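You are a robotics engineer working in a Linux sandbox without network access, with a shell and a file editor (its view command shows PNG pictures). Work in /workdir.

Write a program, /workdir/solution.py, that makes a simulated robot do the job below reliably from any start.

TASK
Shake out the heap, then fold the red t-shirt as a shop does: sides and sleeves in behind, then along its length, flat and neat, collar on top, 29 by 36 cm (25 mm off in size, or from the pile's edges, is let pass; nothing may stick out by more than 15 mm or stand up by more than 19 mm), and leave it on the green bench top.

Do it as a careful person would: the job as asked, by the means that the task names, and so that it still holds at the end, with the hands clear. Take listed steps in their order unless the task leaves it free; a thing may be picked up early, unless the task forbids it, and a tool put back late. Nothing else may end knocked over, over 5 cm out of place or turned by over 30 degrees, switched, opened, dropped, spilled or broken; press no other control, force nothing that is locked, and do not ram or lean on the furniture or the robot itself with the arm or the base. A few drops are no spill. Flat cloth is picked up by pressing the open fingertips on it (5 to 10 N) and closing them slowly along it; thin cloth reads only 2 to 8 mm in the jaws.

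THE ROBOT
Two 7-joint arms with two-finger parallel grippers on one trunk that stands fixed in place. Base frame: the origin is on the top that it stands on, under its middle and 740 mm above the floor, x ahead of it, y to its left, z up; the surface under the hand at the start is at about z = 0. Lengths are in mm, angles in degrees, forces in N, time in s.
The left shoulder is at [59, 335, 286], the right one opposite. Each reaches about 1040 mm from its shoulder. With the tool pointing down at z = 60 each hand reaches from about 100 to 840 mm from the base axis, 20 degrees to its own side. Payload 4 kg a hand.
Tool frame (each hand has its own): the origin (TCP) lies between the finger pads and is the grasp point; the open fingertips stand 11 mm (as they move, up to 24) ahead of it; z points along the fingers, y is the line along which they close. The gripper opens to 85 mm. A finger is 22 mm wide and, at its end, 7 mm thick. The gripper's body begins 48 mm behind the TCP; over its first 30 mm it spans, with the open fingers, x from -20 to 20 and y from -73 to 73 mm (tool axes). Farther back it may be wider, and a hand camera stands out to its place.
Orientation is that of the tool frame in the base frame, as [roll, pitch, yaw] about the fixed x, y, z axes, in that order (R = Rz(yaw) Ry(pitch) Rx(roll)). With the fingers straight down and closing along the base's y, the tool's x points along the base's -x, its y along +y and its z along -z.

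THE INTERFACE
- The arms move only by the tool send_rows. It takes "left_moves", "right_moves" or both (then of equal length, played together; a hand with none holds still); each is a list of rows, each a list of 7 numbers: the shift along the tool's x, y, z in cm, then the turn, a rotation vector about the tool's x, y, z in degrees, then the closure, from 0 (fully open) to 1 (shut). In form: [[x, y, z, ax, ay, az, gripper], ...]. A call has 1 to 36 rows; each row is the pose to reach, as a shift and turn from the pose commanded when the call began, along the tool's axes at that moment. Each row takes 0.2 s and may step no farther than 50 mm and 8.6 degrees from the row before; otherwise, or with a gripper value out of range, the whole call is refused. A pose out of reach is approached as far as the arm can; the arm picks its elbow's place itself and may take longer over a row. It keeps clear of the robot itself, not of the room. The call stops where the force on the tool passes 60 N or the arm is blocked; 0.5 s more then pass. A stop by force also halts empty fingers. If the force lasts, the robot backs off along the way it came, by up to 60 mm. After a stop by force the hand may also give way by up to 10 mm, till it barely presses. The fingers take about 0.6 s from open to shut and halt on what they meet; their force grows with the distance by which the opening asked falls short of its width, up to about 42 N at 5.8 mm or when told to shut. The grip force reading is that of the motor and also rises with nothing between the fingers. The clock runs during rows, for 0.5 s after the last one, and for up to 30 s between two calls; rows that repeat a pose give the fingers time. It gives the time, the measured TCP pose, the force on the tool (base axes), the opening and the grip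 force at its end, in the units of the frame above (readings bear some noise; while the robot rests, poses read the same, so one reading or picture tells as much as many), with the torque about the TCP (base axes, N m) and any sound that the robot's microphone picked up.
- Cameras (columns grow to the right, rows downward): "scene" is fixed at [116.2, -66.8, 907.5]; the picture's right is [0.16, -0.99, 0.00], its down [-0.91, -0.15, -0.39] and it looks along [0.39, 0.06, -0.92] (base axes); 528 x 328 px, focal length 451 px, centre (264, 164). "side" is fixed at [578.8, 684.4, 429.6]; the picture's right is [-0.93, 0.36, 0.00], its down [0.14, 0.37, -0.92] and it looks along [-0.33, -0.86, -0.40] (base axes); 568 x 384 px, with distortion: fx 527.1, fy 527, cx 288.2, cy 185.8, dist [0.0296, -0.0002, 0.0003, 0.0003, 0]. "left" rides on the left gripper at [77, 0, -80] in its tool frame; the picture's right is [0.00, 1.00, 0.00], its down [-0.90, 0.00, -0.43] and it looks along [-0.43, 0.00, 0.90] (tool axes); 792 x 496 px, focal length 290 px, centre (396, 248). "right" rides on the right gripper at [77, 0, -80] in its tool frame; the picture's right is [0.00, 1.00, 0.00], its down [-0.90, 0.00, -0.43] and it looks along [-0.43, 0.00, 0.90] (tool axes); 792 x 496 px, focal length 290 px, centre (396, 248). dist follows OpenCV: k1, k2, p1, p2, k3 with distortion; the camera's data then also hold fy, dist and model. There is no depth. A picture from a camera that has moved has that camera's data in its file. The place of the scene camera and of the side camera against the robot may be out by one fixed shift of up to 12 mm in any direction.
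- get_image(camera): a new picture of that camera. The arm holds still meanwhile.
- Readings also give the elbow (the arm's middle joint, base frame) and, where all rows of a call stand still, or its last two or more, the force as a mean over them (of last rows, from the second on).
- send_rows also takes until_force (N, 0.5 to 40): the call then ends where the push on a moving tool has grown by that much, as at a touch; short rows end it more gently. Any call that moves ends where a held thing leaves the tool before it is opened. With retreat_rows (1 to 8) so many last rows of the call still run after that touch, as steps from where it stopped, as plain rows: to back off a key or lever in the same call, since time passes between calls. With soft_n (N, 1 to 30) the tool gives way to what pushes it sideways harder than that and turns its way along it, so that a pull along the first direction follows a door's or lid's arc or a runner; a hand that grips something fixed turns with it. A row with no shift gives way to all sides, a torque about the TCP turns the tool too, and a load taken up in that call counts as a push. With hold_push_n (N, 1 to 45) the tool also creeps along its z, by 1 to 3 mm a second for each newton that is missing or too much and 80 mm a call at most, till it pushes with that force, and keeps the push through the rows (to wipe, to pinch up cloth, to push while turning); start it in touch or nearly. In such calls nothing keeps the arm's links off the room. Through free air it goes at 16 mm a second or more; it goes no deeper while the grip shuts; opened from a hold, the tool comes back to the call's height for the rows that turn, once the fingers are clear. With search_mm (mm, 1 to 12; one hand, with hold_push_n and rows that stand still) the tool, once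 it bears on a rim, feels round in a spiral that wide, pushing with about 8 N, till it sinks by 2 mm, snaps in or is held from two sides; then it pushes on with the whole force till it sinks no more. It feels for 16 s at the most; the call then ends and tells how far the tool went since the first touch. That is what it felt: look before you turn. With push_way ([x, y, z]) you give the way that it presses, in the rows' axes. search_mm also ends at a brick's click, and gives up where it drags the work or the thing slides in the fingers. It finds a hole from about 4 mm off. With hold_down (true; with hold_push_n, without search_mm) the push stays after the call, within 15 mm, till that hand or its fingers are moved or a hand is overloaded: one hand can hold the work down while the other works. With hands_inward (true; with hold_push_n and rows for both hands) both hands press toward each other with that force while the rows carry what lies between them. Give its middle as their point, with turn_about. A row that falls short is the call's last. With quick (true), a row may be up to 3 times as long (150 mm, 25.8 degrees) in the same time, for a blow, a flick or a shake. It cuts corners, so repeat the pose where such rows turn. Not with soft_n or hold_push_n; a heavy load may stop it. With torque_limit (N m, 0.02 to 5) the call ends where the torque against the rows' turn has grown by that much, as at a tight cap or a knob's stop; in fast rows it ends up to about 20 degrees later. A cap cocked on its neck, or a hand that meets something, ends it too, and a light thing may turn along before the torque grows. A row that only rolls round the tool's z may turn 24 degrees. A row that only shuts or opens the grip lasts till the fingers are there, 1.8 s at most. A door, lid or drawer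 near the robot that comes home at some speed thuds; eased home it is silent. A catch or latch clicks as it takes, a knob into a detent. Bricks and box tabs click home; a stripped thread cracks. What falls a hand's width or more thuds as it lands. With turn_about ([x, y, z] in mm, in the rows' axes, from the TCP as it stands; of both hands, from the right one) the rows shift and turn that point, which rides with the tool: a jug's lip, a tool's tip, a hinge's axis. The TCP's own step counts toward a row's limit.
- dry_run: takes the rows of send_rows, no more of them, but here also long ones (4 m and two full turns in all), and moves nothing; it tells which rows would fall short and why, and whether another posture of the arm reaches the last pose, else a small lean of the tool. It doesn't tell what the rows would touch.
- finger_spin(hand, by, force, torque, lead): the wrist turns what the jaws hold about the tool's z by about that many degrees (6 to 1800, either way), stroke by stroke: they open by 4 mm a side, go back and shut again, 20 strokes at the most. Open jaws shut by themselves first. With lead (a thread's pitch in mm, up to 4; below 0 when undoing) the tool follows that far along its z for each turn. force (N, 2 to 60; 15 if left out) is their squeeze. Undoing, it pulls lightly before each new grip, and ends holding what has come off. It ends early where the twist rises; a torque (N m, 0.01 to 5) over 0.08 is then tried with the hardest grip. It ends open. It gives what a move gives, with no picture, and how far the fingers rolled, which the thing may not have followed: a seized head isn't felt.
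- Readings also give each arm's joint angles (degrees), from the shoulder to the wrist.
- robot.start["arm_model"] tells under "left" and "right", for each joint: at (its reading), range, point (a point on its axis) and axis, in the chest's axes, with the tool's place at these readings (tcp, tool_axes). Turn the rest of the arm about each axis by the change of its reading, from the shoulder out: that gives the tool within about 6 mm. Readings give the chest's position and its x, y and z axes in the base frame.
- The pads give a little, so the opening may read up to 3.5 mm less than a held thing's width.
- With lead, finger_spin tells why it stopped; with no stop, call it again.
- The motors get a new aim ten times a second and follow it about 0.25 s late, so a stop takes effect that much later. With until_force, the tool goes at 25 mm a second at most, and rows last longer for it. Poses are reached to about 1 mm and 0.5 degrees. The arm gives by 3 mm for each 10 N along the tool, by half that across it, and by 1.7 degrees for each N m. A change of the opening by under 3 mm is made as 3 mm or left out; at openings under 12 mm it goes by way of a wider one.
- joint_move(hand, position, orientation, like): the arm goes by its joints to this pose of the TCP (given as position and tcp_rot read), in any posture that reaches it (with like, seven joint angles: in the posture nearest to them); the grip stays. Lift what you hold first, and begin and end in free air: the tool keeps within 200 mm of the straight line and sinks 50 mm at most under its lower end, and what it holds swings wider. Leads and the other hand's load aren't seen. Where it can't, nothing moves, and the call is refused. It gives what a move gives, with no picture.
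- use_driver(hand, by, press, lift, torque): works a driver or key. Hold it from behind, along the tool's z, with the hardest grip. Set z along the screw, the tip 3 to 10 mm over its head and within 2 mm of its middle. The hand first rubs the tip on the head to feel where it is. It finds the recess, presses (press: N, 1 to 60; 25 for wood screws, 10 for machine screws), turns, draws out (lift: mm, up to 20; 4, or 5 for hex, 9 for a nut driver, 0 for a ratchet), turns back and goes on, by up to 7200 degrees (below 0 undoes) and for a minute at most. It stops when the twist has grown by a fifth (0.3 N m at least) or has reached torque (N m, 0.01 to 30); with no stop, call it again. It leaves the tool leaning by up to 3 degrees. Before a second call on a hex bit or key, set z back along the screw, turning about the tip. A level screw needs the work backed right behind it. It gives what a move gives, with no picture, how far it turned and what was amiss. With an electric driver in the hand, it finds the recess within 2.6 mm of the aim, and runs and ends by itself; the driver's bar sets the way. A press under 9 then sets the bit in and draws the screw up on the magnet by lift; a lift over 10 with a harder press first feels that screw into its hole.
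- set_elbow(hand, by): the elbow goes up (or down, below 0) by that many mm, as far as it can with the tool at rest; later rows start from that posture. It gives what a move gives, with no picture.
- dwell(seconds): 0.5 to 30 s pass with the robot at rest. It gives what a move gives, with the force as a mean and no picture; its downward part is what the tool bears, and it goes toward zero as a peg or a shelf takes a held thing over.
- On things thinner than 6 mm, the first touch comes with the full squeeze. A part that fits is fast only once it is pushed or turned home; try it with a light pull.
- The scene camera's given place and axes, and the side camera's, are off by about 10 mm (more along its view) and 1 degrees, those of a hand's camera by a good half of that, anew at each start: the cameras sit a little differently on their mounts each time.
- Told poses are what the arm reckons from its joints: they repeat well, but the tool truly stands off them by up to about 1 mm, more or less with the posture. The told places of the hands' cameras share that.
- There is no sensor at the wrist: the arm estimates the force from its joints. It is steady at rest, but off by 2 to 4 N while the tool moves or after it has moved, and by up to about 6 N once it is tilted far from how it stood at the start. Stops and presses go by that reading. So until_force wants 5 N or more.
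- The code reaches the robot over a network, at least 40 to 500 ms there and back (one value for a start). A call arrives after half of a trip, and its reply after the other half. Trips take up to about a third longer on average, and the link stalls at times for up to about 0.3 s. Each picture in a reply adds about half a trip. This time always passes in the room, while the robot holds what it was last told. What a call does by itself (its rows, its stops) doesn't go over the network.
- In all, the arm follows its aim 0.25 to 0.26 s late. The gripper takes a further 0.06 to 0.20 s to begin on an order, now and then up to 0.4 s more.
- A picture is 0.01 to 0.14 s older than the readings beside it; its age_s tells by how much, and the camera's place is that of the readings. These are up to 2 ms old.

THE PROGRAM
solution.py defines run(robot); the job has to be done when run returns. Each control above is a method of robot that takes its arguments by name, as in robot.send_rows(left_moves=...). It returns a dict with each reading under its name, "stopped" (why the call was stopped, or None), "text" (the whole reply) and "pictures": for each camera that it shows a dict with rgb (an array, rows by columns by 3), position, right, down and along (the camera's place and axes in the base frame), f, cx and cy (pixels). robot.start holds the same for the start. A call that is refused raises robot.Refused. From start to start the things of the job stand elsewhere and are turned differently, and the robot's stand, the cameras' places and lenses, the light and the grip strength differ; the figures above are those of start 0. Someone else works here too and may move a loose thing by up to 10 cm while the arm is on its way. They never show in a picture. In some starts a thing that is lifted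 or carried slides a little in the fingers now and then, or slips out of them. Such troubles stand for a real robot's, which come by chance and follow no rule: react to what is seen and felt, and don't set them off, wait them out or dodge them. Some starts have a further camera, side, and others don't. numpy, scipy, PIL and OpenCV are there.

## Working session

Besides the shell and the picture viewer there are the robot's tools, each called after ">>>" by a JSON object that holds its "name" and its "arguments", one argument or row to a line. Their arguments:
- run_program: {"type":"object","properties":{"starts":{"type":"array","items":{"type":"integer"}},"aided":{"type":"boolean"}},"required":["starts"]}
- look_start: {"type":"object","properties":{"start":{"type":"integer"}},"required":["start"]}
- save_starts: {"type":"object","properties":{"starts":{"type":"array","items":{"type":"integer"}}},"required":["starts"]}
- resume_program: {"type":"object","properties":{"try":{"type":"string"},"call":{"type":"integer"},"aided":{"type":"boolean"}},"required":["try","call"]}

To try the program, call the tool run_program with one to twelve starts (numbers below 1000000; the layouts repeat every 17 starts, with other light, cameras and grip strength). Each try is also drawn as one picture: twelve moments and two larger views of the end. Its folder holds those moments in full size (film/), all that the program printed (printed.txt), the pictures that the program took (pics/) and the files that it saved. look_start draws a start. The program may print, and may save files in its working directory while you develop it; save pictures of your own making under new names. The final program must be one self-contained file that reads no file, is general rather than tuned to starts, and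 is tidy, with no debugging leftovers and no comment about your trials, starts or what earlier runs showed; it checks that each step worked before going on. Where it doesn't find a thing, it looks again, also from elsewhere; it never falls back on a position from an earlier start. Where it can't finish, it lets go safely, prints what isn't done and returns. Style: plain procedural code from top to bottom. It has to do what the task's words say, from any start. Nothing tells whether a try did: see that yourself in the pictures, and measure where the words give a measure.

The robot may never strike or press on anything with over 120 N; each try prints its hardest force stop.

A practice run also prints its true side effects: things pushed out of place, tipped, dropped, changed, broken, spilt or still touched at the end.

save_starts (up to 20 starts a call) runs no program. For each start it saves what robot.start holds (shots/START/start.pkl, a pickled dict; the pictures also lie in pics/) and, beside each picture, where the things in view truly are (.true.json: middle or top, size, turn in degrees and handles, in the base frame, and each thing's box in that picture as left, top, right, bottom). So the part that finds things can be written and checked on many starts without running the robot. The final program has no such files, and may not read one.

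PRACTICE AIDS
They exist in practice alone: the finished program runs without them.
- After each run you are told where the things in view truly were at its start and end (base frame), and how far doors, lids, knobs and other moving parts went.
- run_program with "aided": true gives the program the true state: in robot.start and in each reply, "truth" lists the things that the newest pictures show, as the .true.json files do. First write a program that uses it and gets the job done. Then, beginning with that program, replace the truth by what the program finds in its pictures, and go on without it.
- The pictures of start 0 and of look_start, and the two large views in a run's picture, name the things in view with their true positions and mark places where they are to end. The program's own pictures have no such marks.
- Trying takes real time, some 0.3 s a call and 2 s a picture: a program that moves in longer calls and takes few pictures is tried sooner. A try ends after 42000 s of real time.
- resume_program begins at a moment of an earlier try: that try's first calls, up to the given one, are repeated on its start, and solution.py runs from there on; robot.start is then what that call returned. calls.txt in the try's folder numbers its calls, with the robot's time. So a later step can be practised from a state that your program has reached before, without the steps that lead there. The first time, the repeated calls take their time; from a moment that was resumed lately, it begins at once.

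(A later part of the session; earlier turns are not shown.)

```bash
cd /workdir && wc -l src/* && cat build.sh && cat src/a_motion.py
```

```text
  356 src/a_motion.py
  242 src/b_vision.py
  272 src/c_shirt.py
  192 src/d_hands.py
   82 src/d_plans.py
  305 src/e_steps.py
   51 src/z_dev.py
 1500 total
#!/bin/bash
# dev build -> $1 (default dev_solution.py); "final" strips the DEV lines into solution.py
cd /workdir
if [ "$1" = final ]; then cat src/[a-y]_*.py | grep -v '#DEV$' > solution.py; else cat src/[a-z]_*.py > ${1:-dev_solution.py}; fi
"""Shake out a heaped t-shirt and fold it as a shop does, with two arms and their hand cameras."""
import contextlib
import itertools

import cv2
import numpy as np
from scipy.optimize import least_squares
from scipy.spatial import cKDTree
from scipy.spatial.transform import Rotation as Rot

HANDS = ("left", "right")
OTHER = {"left": "right", "right": "left"}
SIDE = {"left": 1, "right": -1}
UPPER_ARM, FOREARM, WRIST_TO_TIPS, SHOULDER_HEIGHT = 420.8, 314.3, 331.0, 286.0
# Balls that cover a gripper, its camera and the wrist: tool x, y, z and radius.
HAND_BALLS = np.array([[0, 0, 8, 14], [0, 45, -60, 28], [0, -45, -60, 28], [0, 0, -100, 44], [80, 0, -82, 22],
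                       [-45, 0, -110, 24], [55, 24, -155, 26], [55, -24, -155, 26], [0, 0, -170, 46],
                       [0, 0, -240, 52], [0, 0, -310, 56]], float)
ARM_RADII = np.r_[HAND_BALLS[:, 3], 50, 50, 50, 58, 52, 52, 52]
JOINT_MARGINS, MOST_RISK = np.array([8, 8, 8, 3, 8, 5, 10]), 24

# What is known of the robot and the room, and the last readings.
W = {}


class Trouble(Exception):
    """A step did not work out."""


class OutOfReach(Trouble):
    """A step can't be done where the shirt lies."""


def unit(v):
    return np.asarray(v, float) / max(np.linalg.norm(v), 1e-9)


def heading(v):
    return np.degrees(np.arctan2(v[1], v[0]))


def direction(angle):
    return np.array([np.cos(np.radians(angle)), np.sin(np.radians(angle))])


def axes_of(angle):
    """Rows: the direction at this angle, and the one to its left."""
    return np.array([direction(angle), direction(angle + 90)])


def wrap(angle):
    return (angle + 180) % 360 - 180


def at(xy, z):
    return np.array([xy[0], xy[1], z], float)


# ---------------------------------------------------------------- arms
# A hand's state: the place of its fingertips (3), the way in which its camera stands out (yaw), the opening,
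# and its lean (2) beyond the tilt that the arm needs at that place.

def load_arms(start):
    W["arm"], W["shoulder"], W["state"] = {}, {}, {}
    chest = np.array(start["chest position"], float)
    for hand in HANDS:
        model = start["arm_model"][hand]
        axes = np.array([unit(a) for a in model["axis"]])
        points = np.array(model["point"]) + chest
        W["arm"][hand] = dict(at=np.array(model["at"]), limits=np.array(model["range"]).T, axes=axes, points=points,
                              skew=np.array([np.cross(np.eye(3), a) for a in axes]), tcp=model["tcp"] + chest,
                              tool=Rot.from_matrix(np.array(model["tool_axes"]).T).as_matrix())
        W["shoulder"][hand] = points[0, :2]
        sync(hand)


def forward(hand, q):
    """Tool place and axes, and the joints' places and axes, for a stack of postures."""
    arm = W["arm"][hand]
    a = np.radians(q - arm["at"])[..., None, None]
    turns = np.eye(3) + np.sin(a) * arm["skew"] + (1 - np.cos(a)) * (arm["skew"] @ arm["skew"])
    links = np.diff(np.vstack([arm["points"], arm["tcp"]]), axis=0)
    for j in range(1, 7):
        turns[:, j] = turns[:, j - 1] @ turns[:, j]
    ends = arm["points"][0] + np.cumsum((turns @ links[..., None])[..., 0], axis=1)
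    joints = np.concatenate([np.broadcast_to(arm["points"][0], (len(q), 1, 3)), ends[:, :6]], axis=1)
    return ends[:, 6], turns[:, 6] @ arm["tool"], joints, (turns @ arm["axes"][..., None])[..., 0]


def cover(place, turn, joints):
    shoulder, elbow, wrist = joints[:, 1:2], joints[:, 3:4], joints[:, 5:6]
    return np.concatenate([place[:, None] + HAND_BALLS[:, :3] @ turn.transpose(0, 2, 1),
                           wrist + (elbow - wrist) * np.array([.25, .5, .75, 1])[:, None],
                           elbow + (shoulder - elbow) * np.array([.25, .5, .75])[:, None]], axis=1)


def follow(hand, places, turns):
    """Postures that the arm takes along several paths, the balls that cover it, and how far it falls short."""
    low, high = W["arm"][hand]["limits"]
    q = np.tile(np.array(W["reply"][hand + "_joint angles"], float), (len(places), 1))
    place, turn, joints, axes = forward(hand, q)
    postures, balls, short = [], [], []
    for k in range(places.shape[1]):
        for step in range(3):
            d = turns[:, k] @ turn.transpose(0, 2, 1)
            error = np.c_[(places[:, k] - place) / 300, (d - d.transpose(0, 2, 1))[:, [2, 0, 1], [1, 2, 0]] / 2]
            if step == 2:
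                break
            jac = np.concatenate([np.cross(axes, place[:, None] - joints) / 300, axes], axis=2)
            jac = jac * ((q > low) & (q < high) | (step == 0))[..., None]
            dq = jac @ np.linalg.solve(jac.transpose(0, 2, 1) @ jac + 1e-3 * np.eye(6), error[..., None])
            q = np.clip(q + np.clip(np.degrees(dq[..., 0]), -25, 25), low, high)
            place, turn, joints, axes = forward(hand, q)
        postures.append(q)
        balls.append(cover(place, turn, joints))
        short.append(300 * np.linalg.norm(error, axis=1))
    return np.stack(postures, 1), np.stack(balls, 1), np.stack(short, 1)


def tilt_for(hand, places):
    """The least tilt of the fingers (a rotation vector) that leaves the arm at ease and the wrist off the wall."""
    out = places[:, :2] - W["shoulder"][hand]
    reach = np.linalg.norm(out, axis=1)[:, None]
    tilts = np.arange(-35, 120, 1.0)
    a = reach - WRIST_TO_TIPS * np.sin(np.radians(tilts))
    b = places[:, 2:] + WRIST_TO_TIPS * np.cos(np.radians(tilts)) - SHOULDER_HEIGHT
    span = np.hypot(a, b)
    bend = np.arccos(np.clip((span ** 2 - UPPER_ARM ** 2 - FOREARM ** 2) / (2 * UPPER_ARM * FOREARM), -1, 1))
    lift = np.arctan2(a, b) - np.arctan2(FOREARM * np.sin(bend), UPPER_ARM + FOREARM * np.cos(bend))
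    wrist = 180 - tilts - np.degrees(lift + bend)
    strain = ((np.maximum(span - 700, 0) / 3) ** 2 + (np.maximum(275 - span, 0) / 3) ** 2
              + np.maximum(wrist - 100, 0) ** 2 + np.maximum(12 - wrist, 0) ** 2 + (np.maximum(90 - a, 0) / 10) ** 2)
    cost = strain + 2 * np.abs(tilts)
    weight = np.exp(cost.min(1, keepdims=True) - cost)
    tilt = np.c_[out[:, 1], -out[:, 0]] / reach * ((weight * tilts).sum(1) / weight.sum(1))[:, None]
    if "bench" in W:
        back, left = W["bench"]["axes"]
        need = np.clip((places[:, :2] @ back - W["bench"]["wall"] + 130) / 3, -90, 32)
        tilt -= np.maximum(need + tilt @ left, 0)[:, None] * left
    return tilt


def tips_ahead(opening):
    """How far the fingertips stand ahead of the TCP."""
    return 11 + 53 * (np.cos(np.arcsin((opening / 2 - 5.1) / 57)) - 0.755)


def tips_offset(turns, opening):
    """From the TCP to the middle between the fingertips, taken at the height of their lowest corner."""
    axes = turns.as_matrix()
    sag = 8 * np.abs(axes[..., 2, 0:1]) + opening / 2 * np.abs(axes[..., 2, 1:2])
    return axes[..., 2] * tips_ahead(opening) - sag * [0, 0, 1]


def tool_poses(hand, states):
    places, index = np.unique(states[:, :3].round(3), axis=0, return_inverse=True)
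    lean = np.c_[tilt_for(hand, places)[index.ravel()] + states[:, 5:7], np.zeros(len(states))]
    upright = Rot.from_euler("xz", np.c_[np.full(len(states), 180), states[:, 3]], degrees=True)
    turns = Rot.from_rotvec(lean, degrees=True) * upright
    return states[:, :3] - tips_offset(turns, states[:, 4:5]), turns


def azimuth(hand, place):
    return heading(np.asarray(place[:2]) - W["shoulder"][hand])


def sync(hand):
    """Take the hand's state from its readings."""
    reply = W["reply"]
    turn = Rot.from_euler("xyz", reply[hand + "_tcp_rot"], degrees=True)
    z = turn.apply([0, 0, 1])
    opening = W["state"][hand][4] if hand in W["state"] else min(reply[hand + "_gripper_width"], 85)
    place = reply[hand + "_position"] + tips_offset(turn, opening)
    lean = unit(np.cross([0, 0, -1], z)) * np.degrees(np.arccos(np.clip(-z[2], -1, 1)))
    yaw = heading((Rot.from_rotvec(-lean, degrees=True) * turn).apply([1, 0, 0]))
    near = azimuth(hand, place) - SIDE[hand] * reply[hand + "_joint angles"][6]
    W["state"][hand] = np.r_[place, near + wrap(yaw - near), opening, lean[:2] - tilt_for(hand, place[None])[0]]


def place_of(hand):
    return W["state"][hand][:3].copy()


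def pose(place=None, yaw=None, opening=None, lean=None, play=0):
    """A hand's goal; what is left out stays as it is, and the place may shift by about the play if need be."""
    goal = np.r_[np.full(7, np.nan), play]
    for part, value in ((slice(0, 3), place), (3, yaw), (4, opening), (slice(5, 7), lean)):
        if value is not None:
            goal[part] = value
    return goal


# A way is a dict of goals by hand, maybe with a speed or a number of rows.

def goals_of(ways):
    """The present states of both hands, and then their goals in each way."""
    return np.array([[np.r_[W["state"][hand], 0] for hand in HANDS]]
                    + [[way.get(hand, pose()) for hand in HANDS] for way in ways])


def filled(goals):
    states = goals[..., :7].copy()
    for k in range(1, states.shape[-3]):
        states[..., k, :, :] = np.where(np.isnan(states[..., k, :, :]), states[..., k - 1, :, :], states[..., k, :, :])
    return states


def pacing(ways, quick=False, parts=12):
    """For each row that it takes to go through the ways, the share that each of their goals has in it."""
    states, fine = filled(goals_of(ways)), np.linspace(0, 1, parts + 1)
    between = states[:-1, None] + fine[:, None, None] * np.diff(states, axis=0)[:, None]
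    speeds, need = np.array([(way.get("speed", 235), way.get("rows", 1) / parts) for way in ways]).T[..., None]
    for k, hand in enumerate(HANDS):
        places, turns = tool_poses(hand, between[:, :, k].reshape(-1, 7))
        angles = np.r_[np.degrees((turns[:-1].inv() * turns[1:]).magnitude()), 0].reshape(len(ways), -1)[:, :-1]
        lengths = np.linalg.norm(np.diff(places.reshape(len(ways), -1, 3), axis=1), axis=2)
        need = np.maximum(need, np.maximum(angles / (20 if quick else 7.4), 5 * lengths / speeds))
    phases = []
    for k, steps in enumerate(need):
        clock, count = np.r_[0, np.cumsum(steps)], int(np.ceil(steps.sum() - 0.02))
        phases.extend(k + np.interp(np.linspace(0, clock[-1], count + 1)[1:], clock, fine))
    return np.maximum(1 - np.abs(np.array(phases)[:, None] - np.arange(len(ways) + 1)), 0)


def trace(ways, quick=False, parts=12):
    """Row by row states of both hands."""
    return np.tensordot(pacing(ways, quick, parts), filled(goals_of(ways)), 1)


def room_gaps(balls):
    """Least clearance between an arm and the walls, the things past the bench's end, the post and the arms' feet."""
    x, y, z = balls[..., 0], balls[..., 1], balls[..., 2]
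    gaps = np.hypot(x + 0.2 * np.maximum(z - 90, 0), y) - np.where(z < 150, 65, 25)
    for foot in W["shoulder"].values():
        apart = np.hypot(np.hypot(x - foot[0], y - foot[1]), np.maximum(z - SHOULDER_HEIGHT, 0)) - 50
        gaps[..., :-3] = np.minimum(gaps, apart)[..., :-3]
    gaps[..., 1:] = np.minimum(gaps, z)[..., 1:]
    if "bench" in W:
        bench = W["bench"]
        back, left = np.moveaxis(balls[..., :2] @ bench["axes"].T, -1, 0)
        gaps = np.minimum(gaps, np.minimum(bench["wall"] - back, left - bench["right"]))
        for past, height in ((80, 100), (200, 350)):
            gaps = np.minimum(gaps, np.hypot(np.maximum(bench["left"] + past - left, 0), np.maximum(z - height, 0)))
    return (gaps - ARM_RADII).min(-1)


def rehearse(traces):
    """For each row of several traces, by how much (in mm or degrees) the arms would fall short, or come nearer to
    a joint's end, to the room or to each other than is safe. What is too near already counts if it gets nearer."""
    start = np.broadcast_to(goals_of([])[..., :7], (len(traces), 1, 2, 7))
    traces, faults, bodies = np.concatenate([start, traces], axis=1), [], []
    for k, hand in enumerate(HANDS):
        paths, index = np.unique(traces[:, :, k].round(3), axis=0, return_inverse=True)
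        places, turns = tool_poses(hand, paths.reshape(-1, 7))
        q, body, short = follow(hand, places.reshape(len(paths), -1, 3), turns.as_matrix().reshape(len(paths), -1, 3, 3))
        low, high = W["arm"][hand]["limits"]
        ends = np.maximum(JOINT_MARGINS - np.minimum(q - low, high - q), 0).sum(2)
        faults += [fault[index.ravel()] for fault in (2 * short - 3, ends, 16 - room_gaps(body))]
        bodies.append(body[index.ravel()].astype(np.float32))
    squares = [(body ** 2).sum(-1) for body in bodies]
    apart = np.sqrt(np.abs(squares[0][..., None] + squares[1][..., None, :] - 2 * bodies[0] @ bodies[1].swapaxes(2, 3)))
    faults = np.maximum(np.stack(faults + [18 - (apart - ARM_RADII[:, None] - ARM_RADII).min((2, 3))], -1), 0)
    return np.maximum(faults[:, 1:] - faults[:, :1], 0)


def ease(ways):
    """Turn and lean the hands, and shift the goals that have play, as little as lets the arms get through.

    Gives the new ways, the risk that is left, and a measure of how much was changed.
    """
    goals, shares = goals_of(ways), pacing(ways)
    states, give = filled(goals), np.zeros(goals.shape)
    travelled = np.linalg.norm(np.diff(states[..., :2], axis=0), axis=-1)
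    free = np.maximum(np.minimum(travelled / 100, 1), states[1:, :, 2] > 150) * ~np.isnan(goals[1:, :, :7]).all(-1)
    give[1:, :, [3, 5, 6]] = (free * (free > 0.3))[..., None] * [12, 8, 8]
    give[..., :2], give[..., 2] = goals[..., 7:] / 5, np.minimum(goals[..., 7], states[..., 2] - 100) / 5
    pressing = (states[..., 2] < 4) & (states[..., 4] > 0)
    tilts = np.stack([tilt_for(hand, states[:, k, :3]) for k, hand in enumerate(HANDS)], 1)

    def outcome(xs):
        change = np.zeros((len(xs),) + goals.shape)
        change[:, give > 0] = xs * give[give > 0]
        turned = np.cumsum(change[..., :7] * [0, 0, 0, 1, 0, 1, 1], axis=1)
        varied = filled(goals + change * (np.arange(8) < 3)) + turned
        faults = rehearse(np.einsum("rk,nkhs->nrhs", shares, varied))
        askew = ((tilts + varied[..., 5:7]) * np.moveaxis(direction(varied[..., 3]), 0, -1)).sum(-1)[:, pressing]
        strain = np.c_[xs, (turned[..., [3, 5, 6]] / [20, 12, 12]).reshape(len(xs), -1), 1.5 * askew]
        return varied, faults, strain

    def errors(xs):
        _, faults, strain = outcome(xs)
        return np.c_[faults.reshape(len(xs), -1), strain]

    def slopes(x):
        tried = errors(x + 0.1 * np.eye(len(x) + 1, len(x), -1))
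        return (tried[1:] - tried[0]).T / 0.1

    x = np.zeros((give > 0).sum())
    (varied,), (faults,), (strain,) = outcome(x[None])
    if len(x) and faults.max(0).sum() > (MOST_RISK - 4 if all("eased" in way for way in ways) else 3):
        x = least_squares(lambda x: errors(x[None])[0], x, slopes, ftol=0.02, max_nfev=14).x
        (varied,), (faults,), (strain,) = outcome(x[None])
    ways = [dict(way, eased=True, **dict(zip(HANDS, np.c_[state, [0, 0]]))) for way, state in zip(ways, varied[1:])]
    return ways, faults.max(0).sum(), np.linalg.norm(strain)


def choose(plans, costs=0):
    """The best of several lists of ways: its index, its eased ways, its risk and how awkward it is."""
    traces = [trace(ways) for ways in plans]
    lengths = np.array([len(rows) for rows in traces])
    faults = rehearse(np.array([rows[np.minimum(np.arange(lengths.max()), len(rows) - 1)] for rows in traces]))
    costs, found = lengths / 2 + costs, []
    for k in np.argsort(costs + np.sqrt((faults ** 2).sum((1, 2))) / 3)[:8]:
        ways, risk, strain = ease(plans[k])
        found.append(dict(index=k, ways=ways, risk=risk, bother=4 * max(risk - 3, 0) + 2 * strain))
        if risk < 5 and strain < 6:
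            break
    log("choose of", len(plans), [(int(f["index"]), round(f["bother"]), round(f["risk"])) for f in found], why(min(found, key=lambda plan: costs[plan["index"]] + plan["bother"])["ways"]))  #DEV
    return min(found, key=lambda plan: costs[plan["index"]] + plan["bother"])


def play(rows, **options):
    """Send a trace; it is trouble if it doesn't run to its end."""
    hands = [k for k, hand in enumerate(HANDS) if not np.allclose(rows[:, k], W["state"][hand])]
    for first in range(0, len(rows) if hands else 0, 36):
        call, ends = {}, {}
        for k in hands:
            hand, states = HANDS[k], rows[first:first + 36, k]
            places, turns = tool_poses(hand, np.vstack([W["state"][hand], states]))
            back = turns[0].inv()
            call[hand + "_moves"] = np.c_[back.apply(places[1:] - places[0]) / 10,
                                          (back * turns[1:]).as_rotvec(degrees=True),
                                          np.clip(1 - states[:, 4] / 85, 0, 1)].tolist()
            ends[hand] = states[-1].copy(), places[-1]
        reply = W["reply"] = W["robot"].send_rows(**call, **options)
        missed = 0
        for hand, (state, place) in ends.items():
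            if not reply["stopped"]:
                W["state"][hand] = state
            elif reply[hand + "_gripper_width"] > 16 or W["state"][hand][4] > 0:
                W["state"][hand][4] = min(reply[hand + "_gripper_width"], 85)
            miss = np.linalg.norm(place - reply[hand + "_position"])
            missed = max(missed, miss)
            if reply["stopped"] or miss > 15 or miss > 5 and state[2] > 100 and state[4] > 0:
                sync(hand)
        report(call, options, missed)  #DEV
        if reply["stopped"] or missed > 30:
            raise Trouble(reply["stopped"] or "an arm fell short")


def move(*ways, quick=False):
    ways, risk, strain = ease(ways)
    log("risk", round(risk), "strain", round(strain, 1), why(ways)) if risk > 2 or strain > 1 else None  #DEV
    if risk > MOST_RISK:
        raise Trouble("the way is not free")
    play(trace(ways, quick, 96), **({"quick": True} if quick else {}))
```

```bash
cd /workdir && cat src/e_steps.py src/z_dev.py
```

```text
# ---------------------------------------------------------------- shaking out

def corner_again(spot, pictures):
    """With a picture from just above it, find the corner at a spot once more."""
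    mask = shirt_mask(pictures, footprint=True)
    if mask is not None:
        spots, _, sharpness = corners_of(mask)
        apart = np.linalg.norm(spots - spot, axis=1)
        k = (apart - 250 * sharpness).argmin()
        show("corner", pictures[-1:], [outline_of(mask)], [spot, spots[k]])  #DEV
        if apart[k] < 130:
            return spots[k]
    raise Trouble("the shirt is not where it was seen")


def take_heap(pictures, wanted):
    """Pinch a corner that stands out of the heap, or one of those wanted for each hand; gives the hand."""
    mask = shirt_mask(pictures, footprint=True)
    if mask is None:
        raise Trouble("the shirt is not in view")
    spots, inward, sharpness = corners_of(mask)
    merit = sharpness - np.maximum(70 - W["room"][cell_of(spots)], 0) / 100
    options = {hand: [(np.linalg.norm(spots - wanted[hand], axis=1) - 150 * merit).argmin()] if wanted
               else peaks_of(merit, 4) for hand in HANDS}
    costs = {hand: 0.1 * np.abs(np.linalg.norm(spots[picks] - W["shoulder"][hand], axis=1) - 450) - 100 * merit[picks]
             for hand, picks in options.items()}
    hand = min(HANDS, key=lambda hand: costs[hand].min())
    travel({hand: pose(at(place_of(hand), 330), lean=(0, 0), play=60), OTHER[hand]: park(OTHER[hand])})
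    choices = [{hand: (spots[k], inward[k])} for k in options[hand]]
    spots, _ = reach(plan_reach(choices, costs[hand], height=190, crosswise=10))
    pinch({hand: corner_again(spots[hand], pictures + check_unmoved(spots, mask))}, 1.0 if wanted else 3.0)
    return hand


def take_tail(holder, height):
    """Shake the shirt from one hand, draw it out along the lane, and pinch its far end with the other hand."""
    lane, hand, side = W["lanes"][holder], OTHER[holder], SIDE[holder]
    W["middle"] = lane["origin"]  #DEV
    top, end = spot_in(lane, 0, -side * 200, 850), spot_in(lane, 0, side * 420, height)
    carry({holder: pose(at(place_of(holder), max(place_of(holder)[2], 300)), play=40), hand: park(hand)},
          {holder: pose(top, azimuth(holder, top), lean=(0, 0), play=60)})
    shake(holder)
    raise_elbows(50)
    halfway = at((top + end) / 2, height + 90)
    carry({holder: pose(halfway, azimuth(holder, halfway), play=40)},
          {holder: pose(end, azimuth(holder, end), play=60), hand: perch(lane, hand, 0, -side * 170, 380, -1)})
    pictures, end = [shoot(hand)], place_of(holder)[:2]
    mask = shirt_mask(pictures)
    if mask is None:
        raise Trouble("the shirt's end is not in view")
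    spots, inward, sharpness = corners_of(mask)
    k = ((end - spots) @ lane["axes"][1] * side + 250 * sharpness).argmax()
    show("tail", pictures, [outline_of(mask)], [spots[k]])  #DEV
    line = heading(end - spots[k])
    reach(plan_reach([{hand: (spots[k], line + np.clip(wrap(inward[k] - line), -50, 50))}], [0], crosswise=10))
    pinch({hand: corner_again(spots[k], pictures + [shoot(hand)])}, 1.0)
    return np.linalg.norm(place_of(hand) - place_of(holder))


def shake_out(pictures, wanted=None):
    """Work from end to end of the shirt till it hangs by two far corners, and lay it down; gives where."""
    holder = take_heap(pictures, wanted)
    for turn, enough in enumerate((620, 540, 500, 0)):
        span = take_tail(holder, 400 if turn else 180)
        log("chord", round(span), W["reply"][holder + "_gripper_width"])  #DEV
        if span > enough and (turn or W["reply"][holder + "_gripper_width"] < 5.5):
            frame = W["diagonals"][0]
            carry(*plan_diagonal(frame, span, DIAGONALS[0])["ways"][:2])
            span = stretch(frame, span - 10)
            if span > 560 or not enough:
                frame = W["diagonals"][int(span < DIAGONALS[1] + 20)]
                lay_down(frame, span)
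                return frame
        travel(both(W["lanes"][holder], 0, 250, min(span - 60, 400), lean=(0, 0), play=60))
        move({holder: pose(place_of(holder) + [0, 0, 4], opening=70), "rows": 3})
        holder = OTHER[holder]


# ---------------------------------------------------------------- folding

def open_side(shirt, mask):
    """The side by which the shirt is best lifted: the grips at its top and hem, where the collar will then lie, and
    whether the grips are on the line of the fold."""
    spots, _, sharpness = corners_of(mask)
    inner = cv2.erode(mask, disc(8))

    def corner_near(point):
        return spots[np.argmin(np.linalg.norm(spots - placed(shirt["fit"], point), axis=1) - 150 * sharpness)]

    options = []
    for side in (1, -1):
        (top, top_seen), (hem, hem_seen) = [locate(shirt, p * [side, 1]) for p in (SHOULDER_GRIP, HEM_GRIP)]
        top_seen, hem_seen = top_seen * inner[cell_of(top)], hem_seen * inner[cell_of(hem)]
        cuff = corner_near(CUFF_CORNER * [side, 1])
        top = top if top_seen > 0.5 else cuff
        hem = hem if hem_seen > 0.5 else corner_near(HEM_CORNER * [side, 1])
        turn = wrap(W["frames"][-side]["angle"] + 90 - heading((hem - top) * side))
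        log("side", side, round(top_seen, 2), round(hem_seen, 2), "turn", round(turn))  #DEV
        if np.linalg.norm(top - hem) > 300 and abs(turn) < 125:
            options.append(dict(top=top, hem=hem, cuff=cuff, collar=-side, merit=top_seen + hem_seen - abs(turn) / 150,
                                exact=min(top_seen, hem_seen) > 0.5 and shirt["share"] > 0.75))
    if not options:
        raise OutOfReach("no side of the shirt lies open")
    return max(options, key=lambda option: option["merit"])


def hang_by_side(side, mask):
    """Lift the shirt by one side, shake it and lay it on its other face, with that side folded in; gives where."""
    frame, span = W["frames"][side["collar"]], np.linalg.norm(side["top"] - side["hem"])
    show("hang", W["pictures"], [outline_of(mask), placed(W["shirt"]["fit"], OUTLINE)], [side["top"], side["hem"]])  #DEV
    spots, ways = reach(plan_hang(frame, *(side["top"], side["hem"])[::side["collar"]]))
    check_unmoved(spots, mask)
    pinch(spots)
    carry(*ways[:2])
    lay_down(frame, span + 8 if side["exact"] else stretch(suited(frame, span), span - 10))
    return frame


def folded_edge(shirt, frame, leeway):
    """If one side lies folded in as it should: which side is still open, the two ends of the folded edge, and how
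    much nearer to the middle it is than half the width."""
    fit = shirt["fit"]
    side = np.sign(direction(fit[0]) @ frame["axes"][0])
    across, down = ((shirt["near"] - fit[1:]) @ axes_of(fit[0]).T).T
    middle = (down > 90) & (down < LENGTH - 40)
    if middle.sum() < 70:
        return None
    edge = np.polyfit(down[middle], across[middle], 1)
    ends = np.array([(np.polyval(edge, d), d) for d in (SHOULDER_GRIP[1], HEM_GRIP[1])])
    off, bow = ends[:, 0] * side + WIDTH / 2, np.abs(across - np.polyval(edge, down))[middle].max()
    log("edge", I(off), "bow", round(bow), "share", round(shirt["share"], 2))  #DEV
    if shirt["share"] < 0.8 or max(np.abs(off - 4).max(), np.ptp(off), 1.5 * bow) > 22 + leeway:
        return None
    return side, placed(fit, ends), off.mean()


def fold_side(shirt, edge, mask):
    """Fold the open side and its sleeve in, parallel to the folded one."""
    side, ends, off = edge
    way = direction(heading(ends[1] - ends[0]) + 90 * side)
    sleeve = np.linspace(*[locate(shirt, point * [side, 1])[0] for point in (SLEEVE_ROOT, CUFF_CORNER)], 40)
    spots = np.array([sleeve[np.nonzero(mask[cell_of(sleeve - 16 * way)])[0].max(initial=0)],
                      locate(shirt, HEM_CORNER * [side, 1])[0]])
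    show("fold", W["pictures"], [outline_of(mask), placed(shirt["fit"], OUTLINE)], spots)  #DEV
    spots, ways = reach(plan_side(spots, ends[0] - way * (WIDTH - 4 - off / 3), way))
    check_unmoved(spots, mask)
    pinch(spots, 0, way)
    carry(*ways[:3])
    move(*ways[3:])


def measure(mask, toward):
    """The box round the folded shirt: its axes (the first one nearest to toward), the outline in them, its bounds."""
    points = spaced(outline_of(mask), 4.0)[0]
    angles = heading(toward) + np.arange(-20, 20, 0.25)
    angle = min(angles, key=lambda a: np.prod(np.diff(np.percentile(points @ axes_of(a).T, [6, 94], axis=0), axis=0)))
    points = points @ axes_of(angle).T
    return axes_of(angle), points, np.percentile(points, [6, 94], axis=0)


def is_neat(mask, down, length, leeway):
    """Whether the folded shirt has about this length and the right width, with nothing sticking out at its sides."""
    _, points, (low, high) = measure(mask, down)
    out = max(low[1] - points[:, 1].min(), points[:, 1].max() - high[1])
    log("strip" if length > 500 else "pile", I((np.ptp(points[:, 0]), high[1] - low[1])), I(low - points.min(0)), I(points.max(0) - high), "widths", [round(np.ptp(np.r_[0, np.diff(points[np.abs(points[:, 0] - high[0] + a) < 12, 1]).cumsum()])) for a in range(int(high[0] - low[0]) - 70, 0, -70)])  #DEV
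    return max(abs(np.ptp(points[:, 0]) - length) - 24, abs(high[1] - low[1] - WIDTH) - 22, out - 14) < leeway


def hem_of(pictures, axes, lanes, guess):
    """How far along each of two lanes of the strip its hem is; the guess, where the pictures don't show it."""
    along, found = np.arange(guess.min() - 70, guess.max() + 110), np.full(2, np.nan)
    for k, lane in enumerate(lanes):
        grid = (np.stack(np.meshgrid(along, lane + np.arange(-28, 41, 4) * (1 - 2 * k)), -1) @ axes).astype(np.float32)
        cloth, bare = evidence(pictures, grid, 4.0)
        ends = [along[4:-4][row].mean() for row in np.vstack((cloth[..., :-8] > 0.5) & (bare[..., 8:] > 0.5))
                if row.any()]
        if len(ends) > 3:
            found[k] = np.median(ends) - guess[k]
    return guess + np.where(np.isnan(found), np.nansum(found), found)


def fold_length(pictures, mask, down):
    """Roll the collar end over till the shoulders lie on the hem, which may slide on as it does; pat the bend."""
    axes, points, (low, high) = measure(mask, down)
    shoulders, waist = [points[np.abs(points[:, 0] - along) < 25, 1] for along in (low[0] + 80, high[0] - 60)]
    lanes = np.array([shoulders.min() + INSET, shoulders.max() - INSET])
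    tops = np.array([(points[np.abs(points[:, 1] - lane) < 8, 0].min(), lane) for lane in lanes])
    lanes += (waist.min() + waist.max()) / 2 - lanes.mean()
    hem = first = hem_of(pictures, axes, lanes, np.full(2, high[0]))
    show("fold", pictures, [outline_of(mask)], np.vstack([tops, np.c_[hem, lanes]]) @ axes)  #DEV
    spots, ways = reach(plan_length(tops @ axes, np.c_[hem, lanes] @ axes, axes[0]))

    def moved(way, lift=0):
        return dict(way, **{hand: way[hand] + np.r_[slide * axes[0], lift, np.zeros(5)]
                            for hand, slide in zip(spots, hem - first)})

    check_unmoved(spots, mask)
    pinch(spots, 2.4, axes[0])
    carry(*ways[:2])
    for attempt in range(5):
        before, hem = hem, hem_of([shoot(hand) for hand in HANDS], axes, lanes, hem)
        log("hem slid", I(hem - before)); snap("side")  #DEV
        if attempt == 4 or attempt and np.abs(hem - before).max() < 7:
            break
        carry(moved(ways[1], 12 * attempt), moved(ways[2]))
    hem = before + np.clip(hem - before, -7, 7)
    move(*[moved(way) for way in ways[3:]])
    snap("side", "scene")  #DEV
    corners = np.c_[hem - BEND_TO_HEM, lanes + [-12, 12]] @ axes
    with contextlib.suppress(Trouble):
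        move(*[{hand: pose(at(corner, height), opening=26, lean=(0, 0)) for hand, corner in zip(spots, corners)}
               for height in (75, 10, HOVER)])
    pats(spots, hem, lanes, axes)  #DEV


# ---------------------------------------------------------------- the job

def find_shirt(pictures, frame):
    """The shirt's mask and the pictures that show it, from farther to either side if need be."""
    for aside in (300, -300, None):
        mask = shirt_mask(pictures)
        if mask is not None:
            return mask, pictures
        if aside:
            pictures = look(frame, aside)
    raise Trouble("the shirt is not in view")


def take_step(job, mask, pictures, leeway):
    """Do what the shirt's state calls for; the job notes where it was laid, how often it is folded, how sure it is
    that its front is up, and how often it was hung up or could not be handled."""
    if job["folds"] and job["stuck"] < 2 and is_neat(mask, job["down"], LENGTH, 8 + leeway):
        job["folds"] = 2
        return fold_length(pictures, mask, job["down"])
    shirt = read_shirt(mask, job["frame"]) if job["laid"] and job["stuck"] < 2 and job["hangs"] < 7 else None
    W["shirt"] = shirt  #DEV
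    job["folds"], wanted = 0, None
    if shirt:
        edge, band = folded_edge(shirt, job["frame"], leeway / 2), neckline(shirt, pictures)
        if edge and band is None:
            band = neckline(shirt, look(job["frame"], (shirt["fit"][1:] - job["frame"]["origin"]) @ job["frame"]["axes"][1] / 2))
        front = job["front"] + (0.001 if band is None else band)
        log("front", round(front, 3))  #DEV
        if edge and front < 0 and job["stuck"] < 1:
            job.update(folds=1, down=direction(shirt["fit"][0] + 90))
            return fold_side(shirt, edge, mask)
        side = open_side(shirt, mask)
        if W["frames"][side["collar"]]["cost"] < W["frames"][-side["collar"]]["cost"] + DEV_PICKY + 3 * leeway:
            job["frame"], job["hangs"] = hang_by_side(side, mask), job["hangs"] + (1 if side["exact"] else 2)
            job["front"] = 0 if band is None else -np.clip(front, -0.02, 0.02) / 2
            return None
        wanted = dict(zip(HANDS[::side["collar"]], (side["hem"], side["cuff"])))
    show("no fit", pictures, [outline_of(mask)])  #DEV
    job.update(laid=False, hangs=0, front=0)
    job.update(frame=shake_out(pictures, wanted), laid=True)


def fold_shirt(pictures):
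    """Look and take a step till the shirt is folded; gives what is still amiss.

    An untidy fold is begun anew while there is time for that; later, a round is carried through as it comes.
    """
    job = dict(frame=W["diagonals"][0], laid=False, folds=0, down=np.zeros(2), front=0, hangs=0, stuck=0)
    if hasattr(type(W["robot"]), "preset") and (preset := W["robot"].preset(W)): job.update(frame=preset, laid=True); pictures = None  #DEV
    while job["stuck"] < 5:
        late, frame = W["reply"]["clock"] > PATIENCE, job["frame"]
        try:
            if W["reply"]["clock"] > DEV_CLOCK and not job["folds"]: break  #DEV
            aside = 175 * job["down"] @ frame["axes"][1] if job["folds"] == 2 else 0
            mask, pictures = find_shirt(pictures or look(frame, aside), frame)
            W["pictures"] = pictures; snap("side", "scene") if job["laid"] else None; log("=====", {k: job[k] for k in ("folds", "hangs", "stuck")}, W["reply"]["clock"]); show(f"folds {job['folds']}", pictures, [outline_of(mask)]) if job["folds"] == 2 else None  #DEV
            if job["folds"] == 2 and np.ptp(outline_of(mask) @ job["down"]) < 450:
                pile = shirt_mask(pictures, footprint=True, height=8.0)
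                if pile is not None and is_neat(pile, job["down"], PILE_LENGTH, 0):
                    return None
                if late or DEV_ONCE:
                    break
            if W["reply"]["clock"] > 1.7 * PATIENCE and not job["folds"]:
                break
            take_step(job, mask, pictures, 25 if late else 12 * DEV_ONCE)
            job["stuck"] = 0
        except (Trouble, W["robot"].Refused) as trouble:
            log("TROUBLE", trouble)  #DEV
            job["stuck"] += 1 if isinstance(trouble, OutOfReach) else 0.5
            let_go()
        pictures = None
    return ("the shirt is not folded", "the shirt is not folded along its length",
            "the folded shirt is not as neat as asked")[job["folds"]]


def run(robot):
    W.clear()
    W.update(robot=robot, reply=robot.start, cast={}, fix={})
    load_arms(robot.start)
    try:
        pictures = survey()
        W["lanes"] = {hand: plan_lane(hand) for hand in HANDS}
        W["frames"] = {collar: plan_frame(collar) for collar in (1, -1)}
        W["diagonals"] = [plan_frame(0, span) for span in DIAGONALS]
        amiss = fold_shirt(pictures)
    except (Trouble, robot.Refused) as trouble:
        amiss = f"the shirt is not folded ({trouble})"
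    print(f"Not done: {amiss}." if amiss else "The shirt is shaken out and folded.")


import sys, time  #DEV
def log(*a):  #DEV
    with open("log.txt", "a") as f: print(*a, file=f)  #DEV
def truth(r=None):  #DEV
    t = [t for t in (r or W["reply"]).get("truth", []) if "shirt" in t["name"]]  #DEV
    return t[0] if t else None  #DEV
I = lambda a: np.round(a).astype(int).tolist()  #DEV
def report(call, options, missed):  #DEV
    r = W["reply"]; f = sys._getframe(2)  #DEV
    while f.f_code.co_name in ("move", "play", "carry"): f = f.f_back  #DEV
    log(f"#{f.f_code.co_name}:{f.f_lineno} rows {len(list(call.values())[0])} clock {r['clock']} dt {r['clock'] - W.get('c0', 0):.1f} real {time.time() - W.get('t0', time.time()):.0f} miss {missed:.0f} {options or ''} {r['stopped'] or ''}")  #DEV
    if missed > 10 or r["stopped"] or f.f_code.co_name == "pinch": log("    text", [l[:300] for l in r["text"].split("\n") if not l.startswith(("left", "right", "chest", "truth", "clock"))][:6])  #DEV
    W["c0"], W["t0"] = r["clock"], time.time()  #DEV
    for k in call:  #DEV
        h = k[:-6]; log("   ", h[0], I(W["state"][h]), "F", r[h + "_force"], "w", r[h + "_gripper_width"], "q", I(r[h + "_joint angles"]))  #DEV
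    t = truth()  #DEV
    if t: log("    T", I(t["own_corners"]), I(t["neck"]), t["lies_open"], t["top_z"])  #DEV
def topview(pictures):  #DEV
    ims = np.array([sample(p, np.ascontiguousarray(p["rgb"]), GRID, 2.0) for p in pictures]); c, b = evidence(pictures)  #DEV
    near = np.array([1e6 / (((GRID - np.float32(p["position"][:2])) ** 2).sum(-1) + p["position"][2] ** 2) for p in pictures]) * ((c + b > .5) + .01 * (ims.max(-1) > 0))  #DEV
    return np.ascontiguousarray(np.take_along_axis(ims, near.argmax(0)[None, ..., None], 0)[0])  #DEV
def show(name, pictures, lines=(), dots=()):  #DEV
    im = topview(pictures); px = lambda p: np.round((np.asarray(p)[..., ::-1] - CORNER[::-1]) / CELL).astype(np.int32)  #DEV
    for l, col in zip(lines, [(255, 255, 0), (0, 255, 255), (255, 255, 255), (255, 0, 255)] * 3): cv2.polylines(im, [px(l)], True, col)  #DEV
    for d in dots: cv2.circle(im, tuple(px(d[:2]).tolist()), 4, (255, 255, 255), 1)  #DEV
    cx, cy = cell_of(W.get("middle", [380, 0])); im = np.ascontiguousarray(im[max(cx - 210, 0):cx + 210, max(cy - 290, 0):cy + 290][::-1, ::-1, ::-1])  #DEV
    W["shown"] = W.get("shown", 0) + 1; cv2.putText(im, f"{W['reply']['clock']:.0f} {name}", (2, 28), 0, .5, (255, 255, 255)); cv2.imwrite(f"s{W['shown']:02d}.jpg", im)  #DEV
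def why(ways):  #DEV
    out, body, rows = [], {}, dict(zip(HANDS, trace(ways).swapaxes(0, 1)))  #DEV
    for h in HANDS:  #DEV
        p, t = tool_poses(h, rows[h]); q, b, s = [a[0] for a in follow(h, p[None], t.as_matrix()[None])]; lo, hi = W["arm"][h]["limits"]; m = np.minimum(q - lo, hi - q); g = room_gaps(b); body[h] = b  #DEV
        if s.max() > 4: k = s.argmax(); out.append(f"{h} short {s[k]:.0f} row {k} at {I(rows[h][k])} q {I(q[k])}")  #DEV
        if m.min() < 4: k = m.min(1).argmin(); out.append(f"{h} joint {m[k].argmin() + 1} {m.min():.0f} row {k} at {I(rows[h][k])}")  #DEV
        if g.min() < 14: k = g.argmin(); out.append(f"{h} room {g[k]:.0f} row {k} at {I(rows[h][k])}")  #DEV
    a = np.linalg.norm(body["left"][:, :, None] - body["right"][:, None], axis=-1) - ARM_RADII[:, None] - ARM_RADII  #DEV
    if a.min() < 16: k = np.unravel_index(a.argmin(), a.shape); out.append(f"arms {a.min():.0f} row/balls {I(k)} at {I(rows['left'][k[0]])} {I(rows['right'][k[0]])}")  #DEV
    return "; ".join(out)  #DEV
DEV_PICKY, DEV_ONCE, DEV_CLOCK = 35, True, 330  #DEV
def snap(*cams):  #DEV
    if hasattr(type(W["robot"]), "savefilm"): return  #DEV
    for c in cams:  #DEV
        if c in W["robot"].start["pictures"]:  #DEV
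            t = truth(W["robot"].get_image(camera=c))  #DEV
            if t and c == "scene": log("    TS", t)  #DEV
def pats(spots, hem, lanes, axes):  #DEV
    snap("side", "scene")  #DEV
    for name, back, out, z in (("edge", 300, 26, 6), ("inner", 295, -40, 8), ("shoulder", 5, -22, 14)):  #DEV
        with contextlib.suppress(Trouble):  #DEV
            log("pat", name); move(*[{h: pose(at(c, height), lean=(0, 0)) for h, c in zip(spots, np.c_[hem - back, lanes + [-out, out]] @ axes)} for height in (75, z, 75)]); snap("side")  #DEV
```

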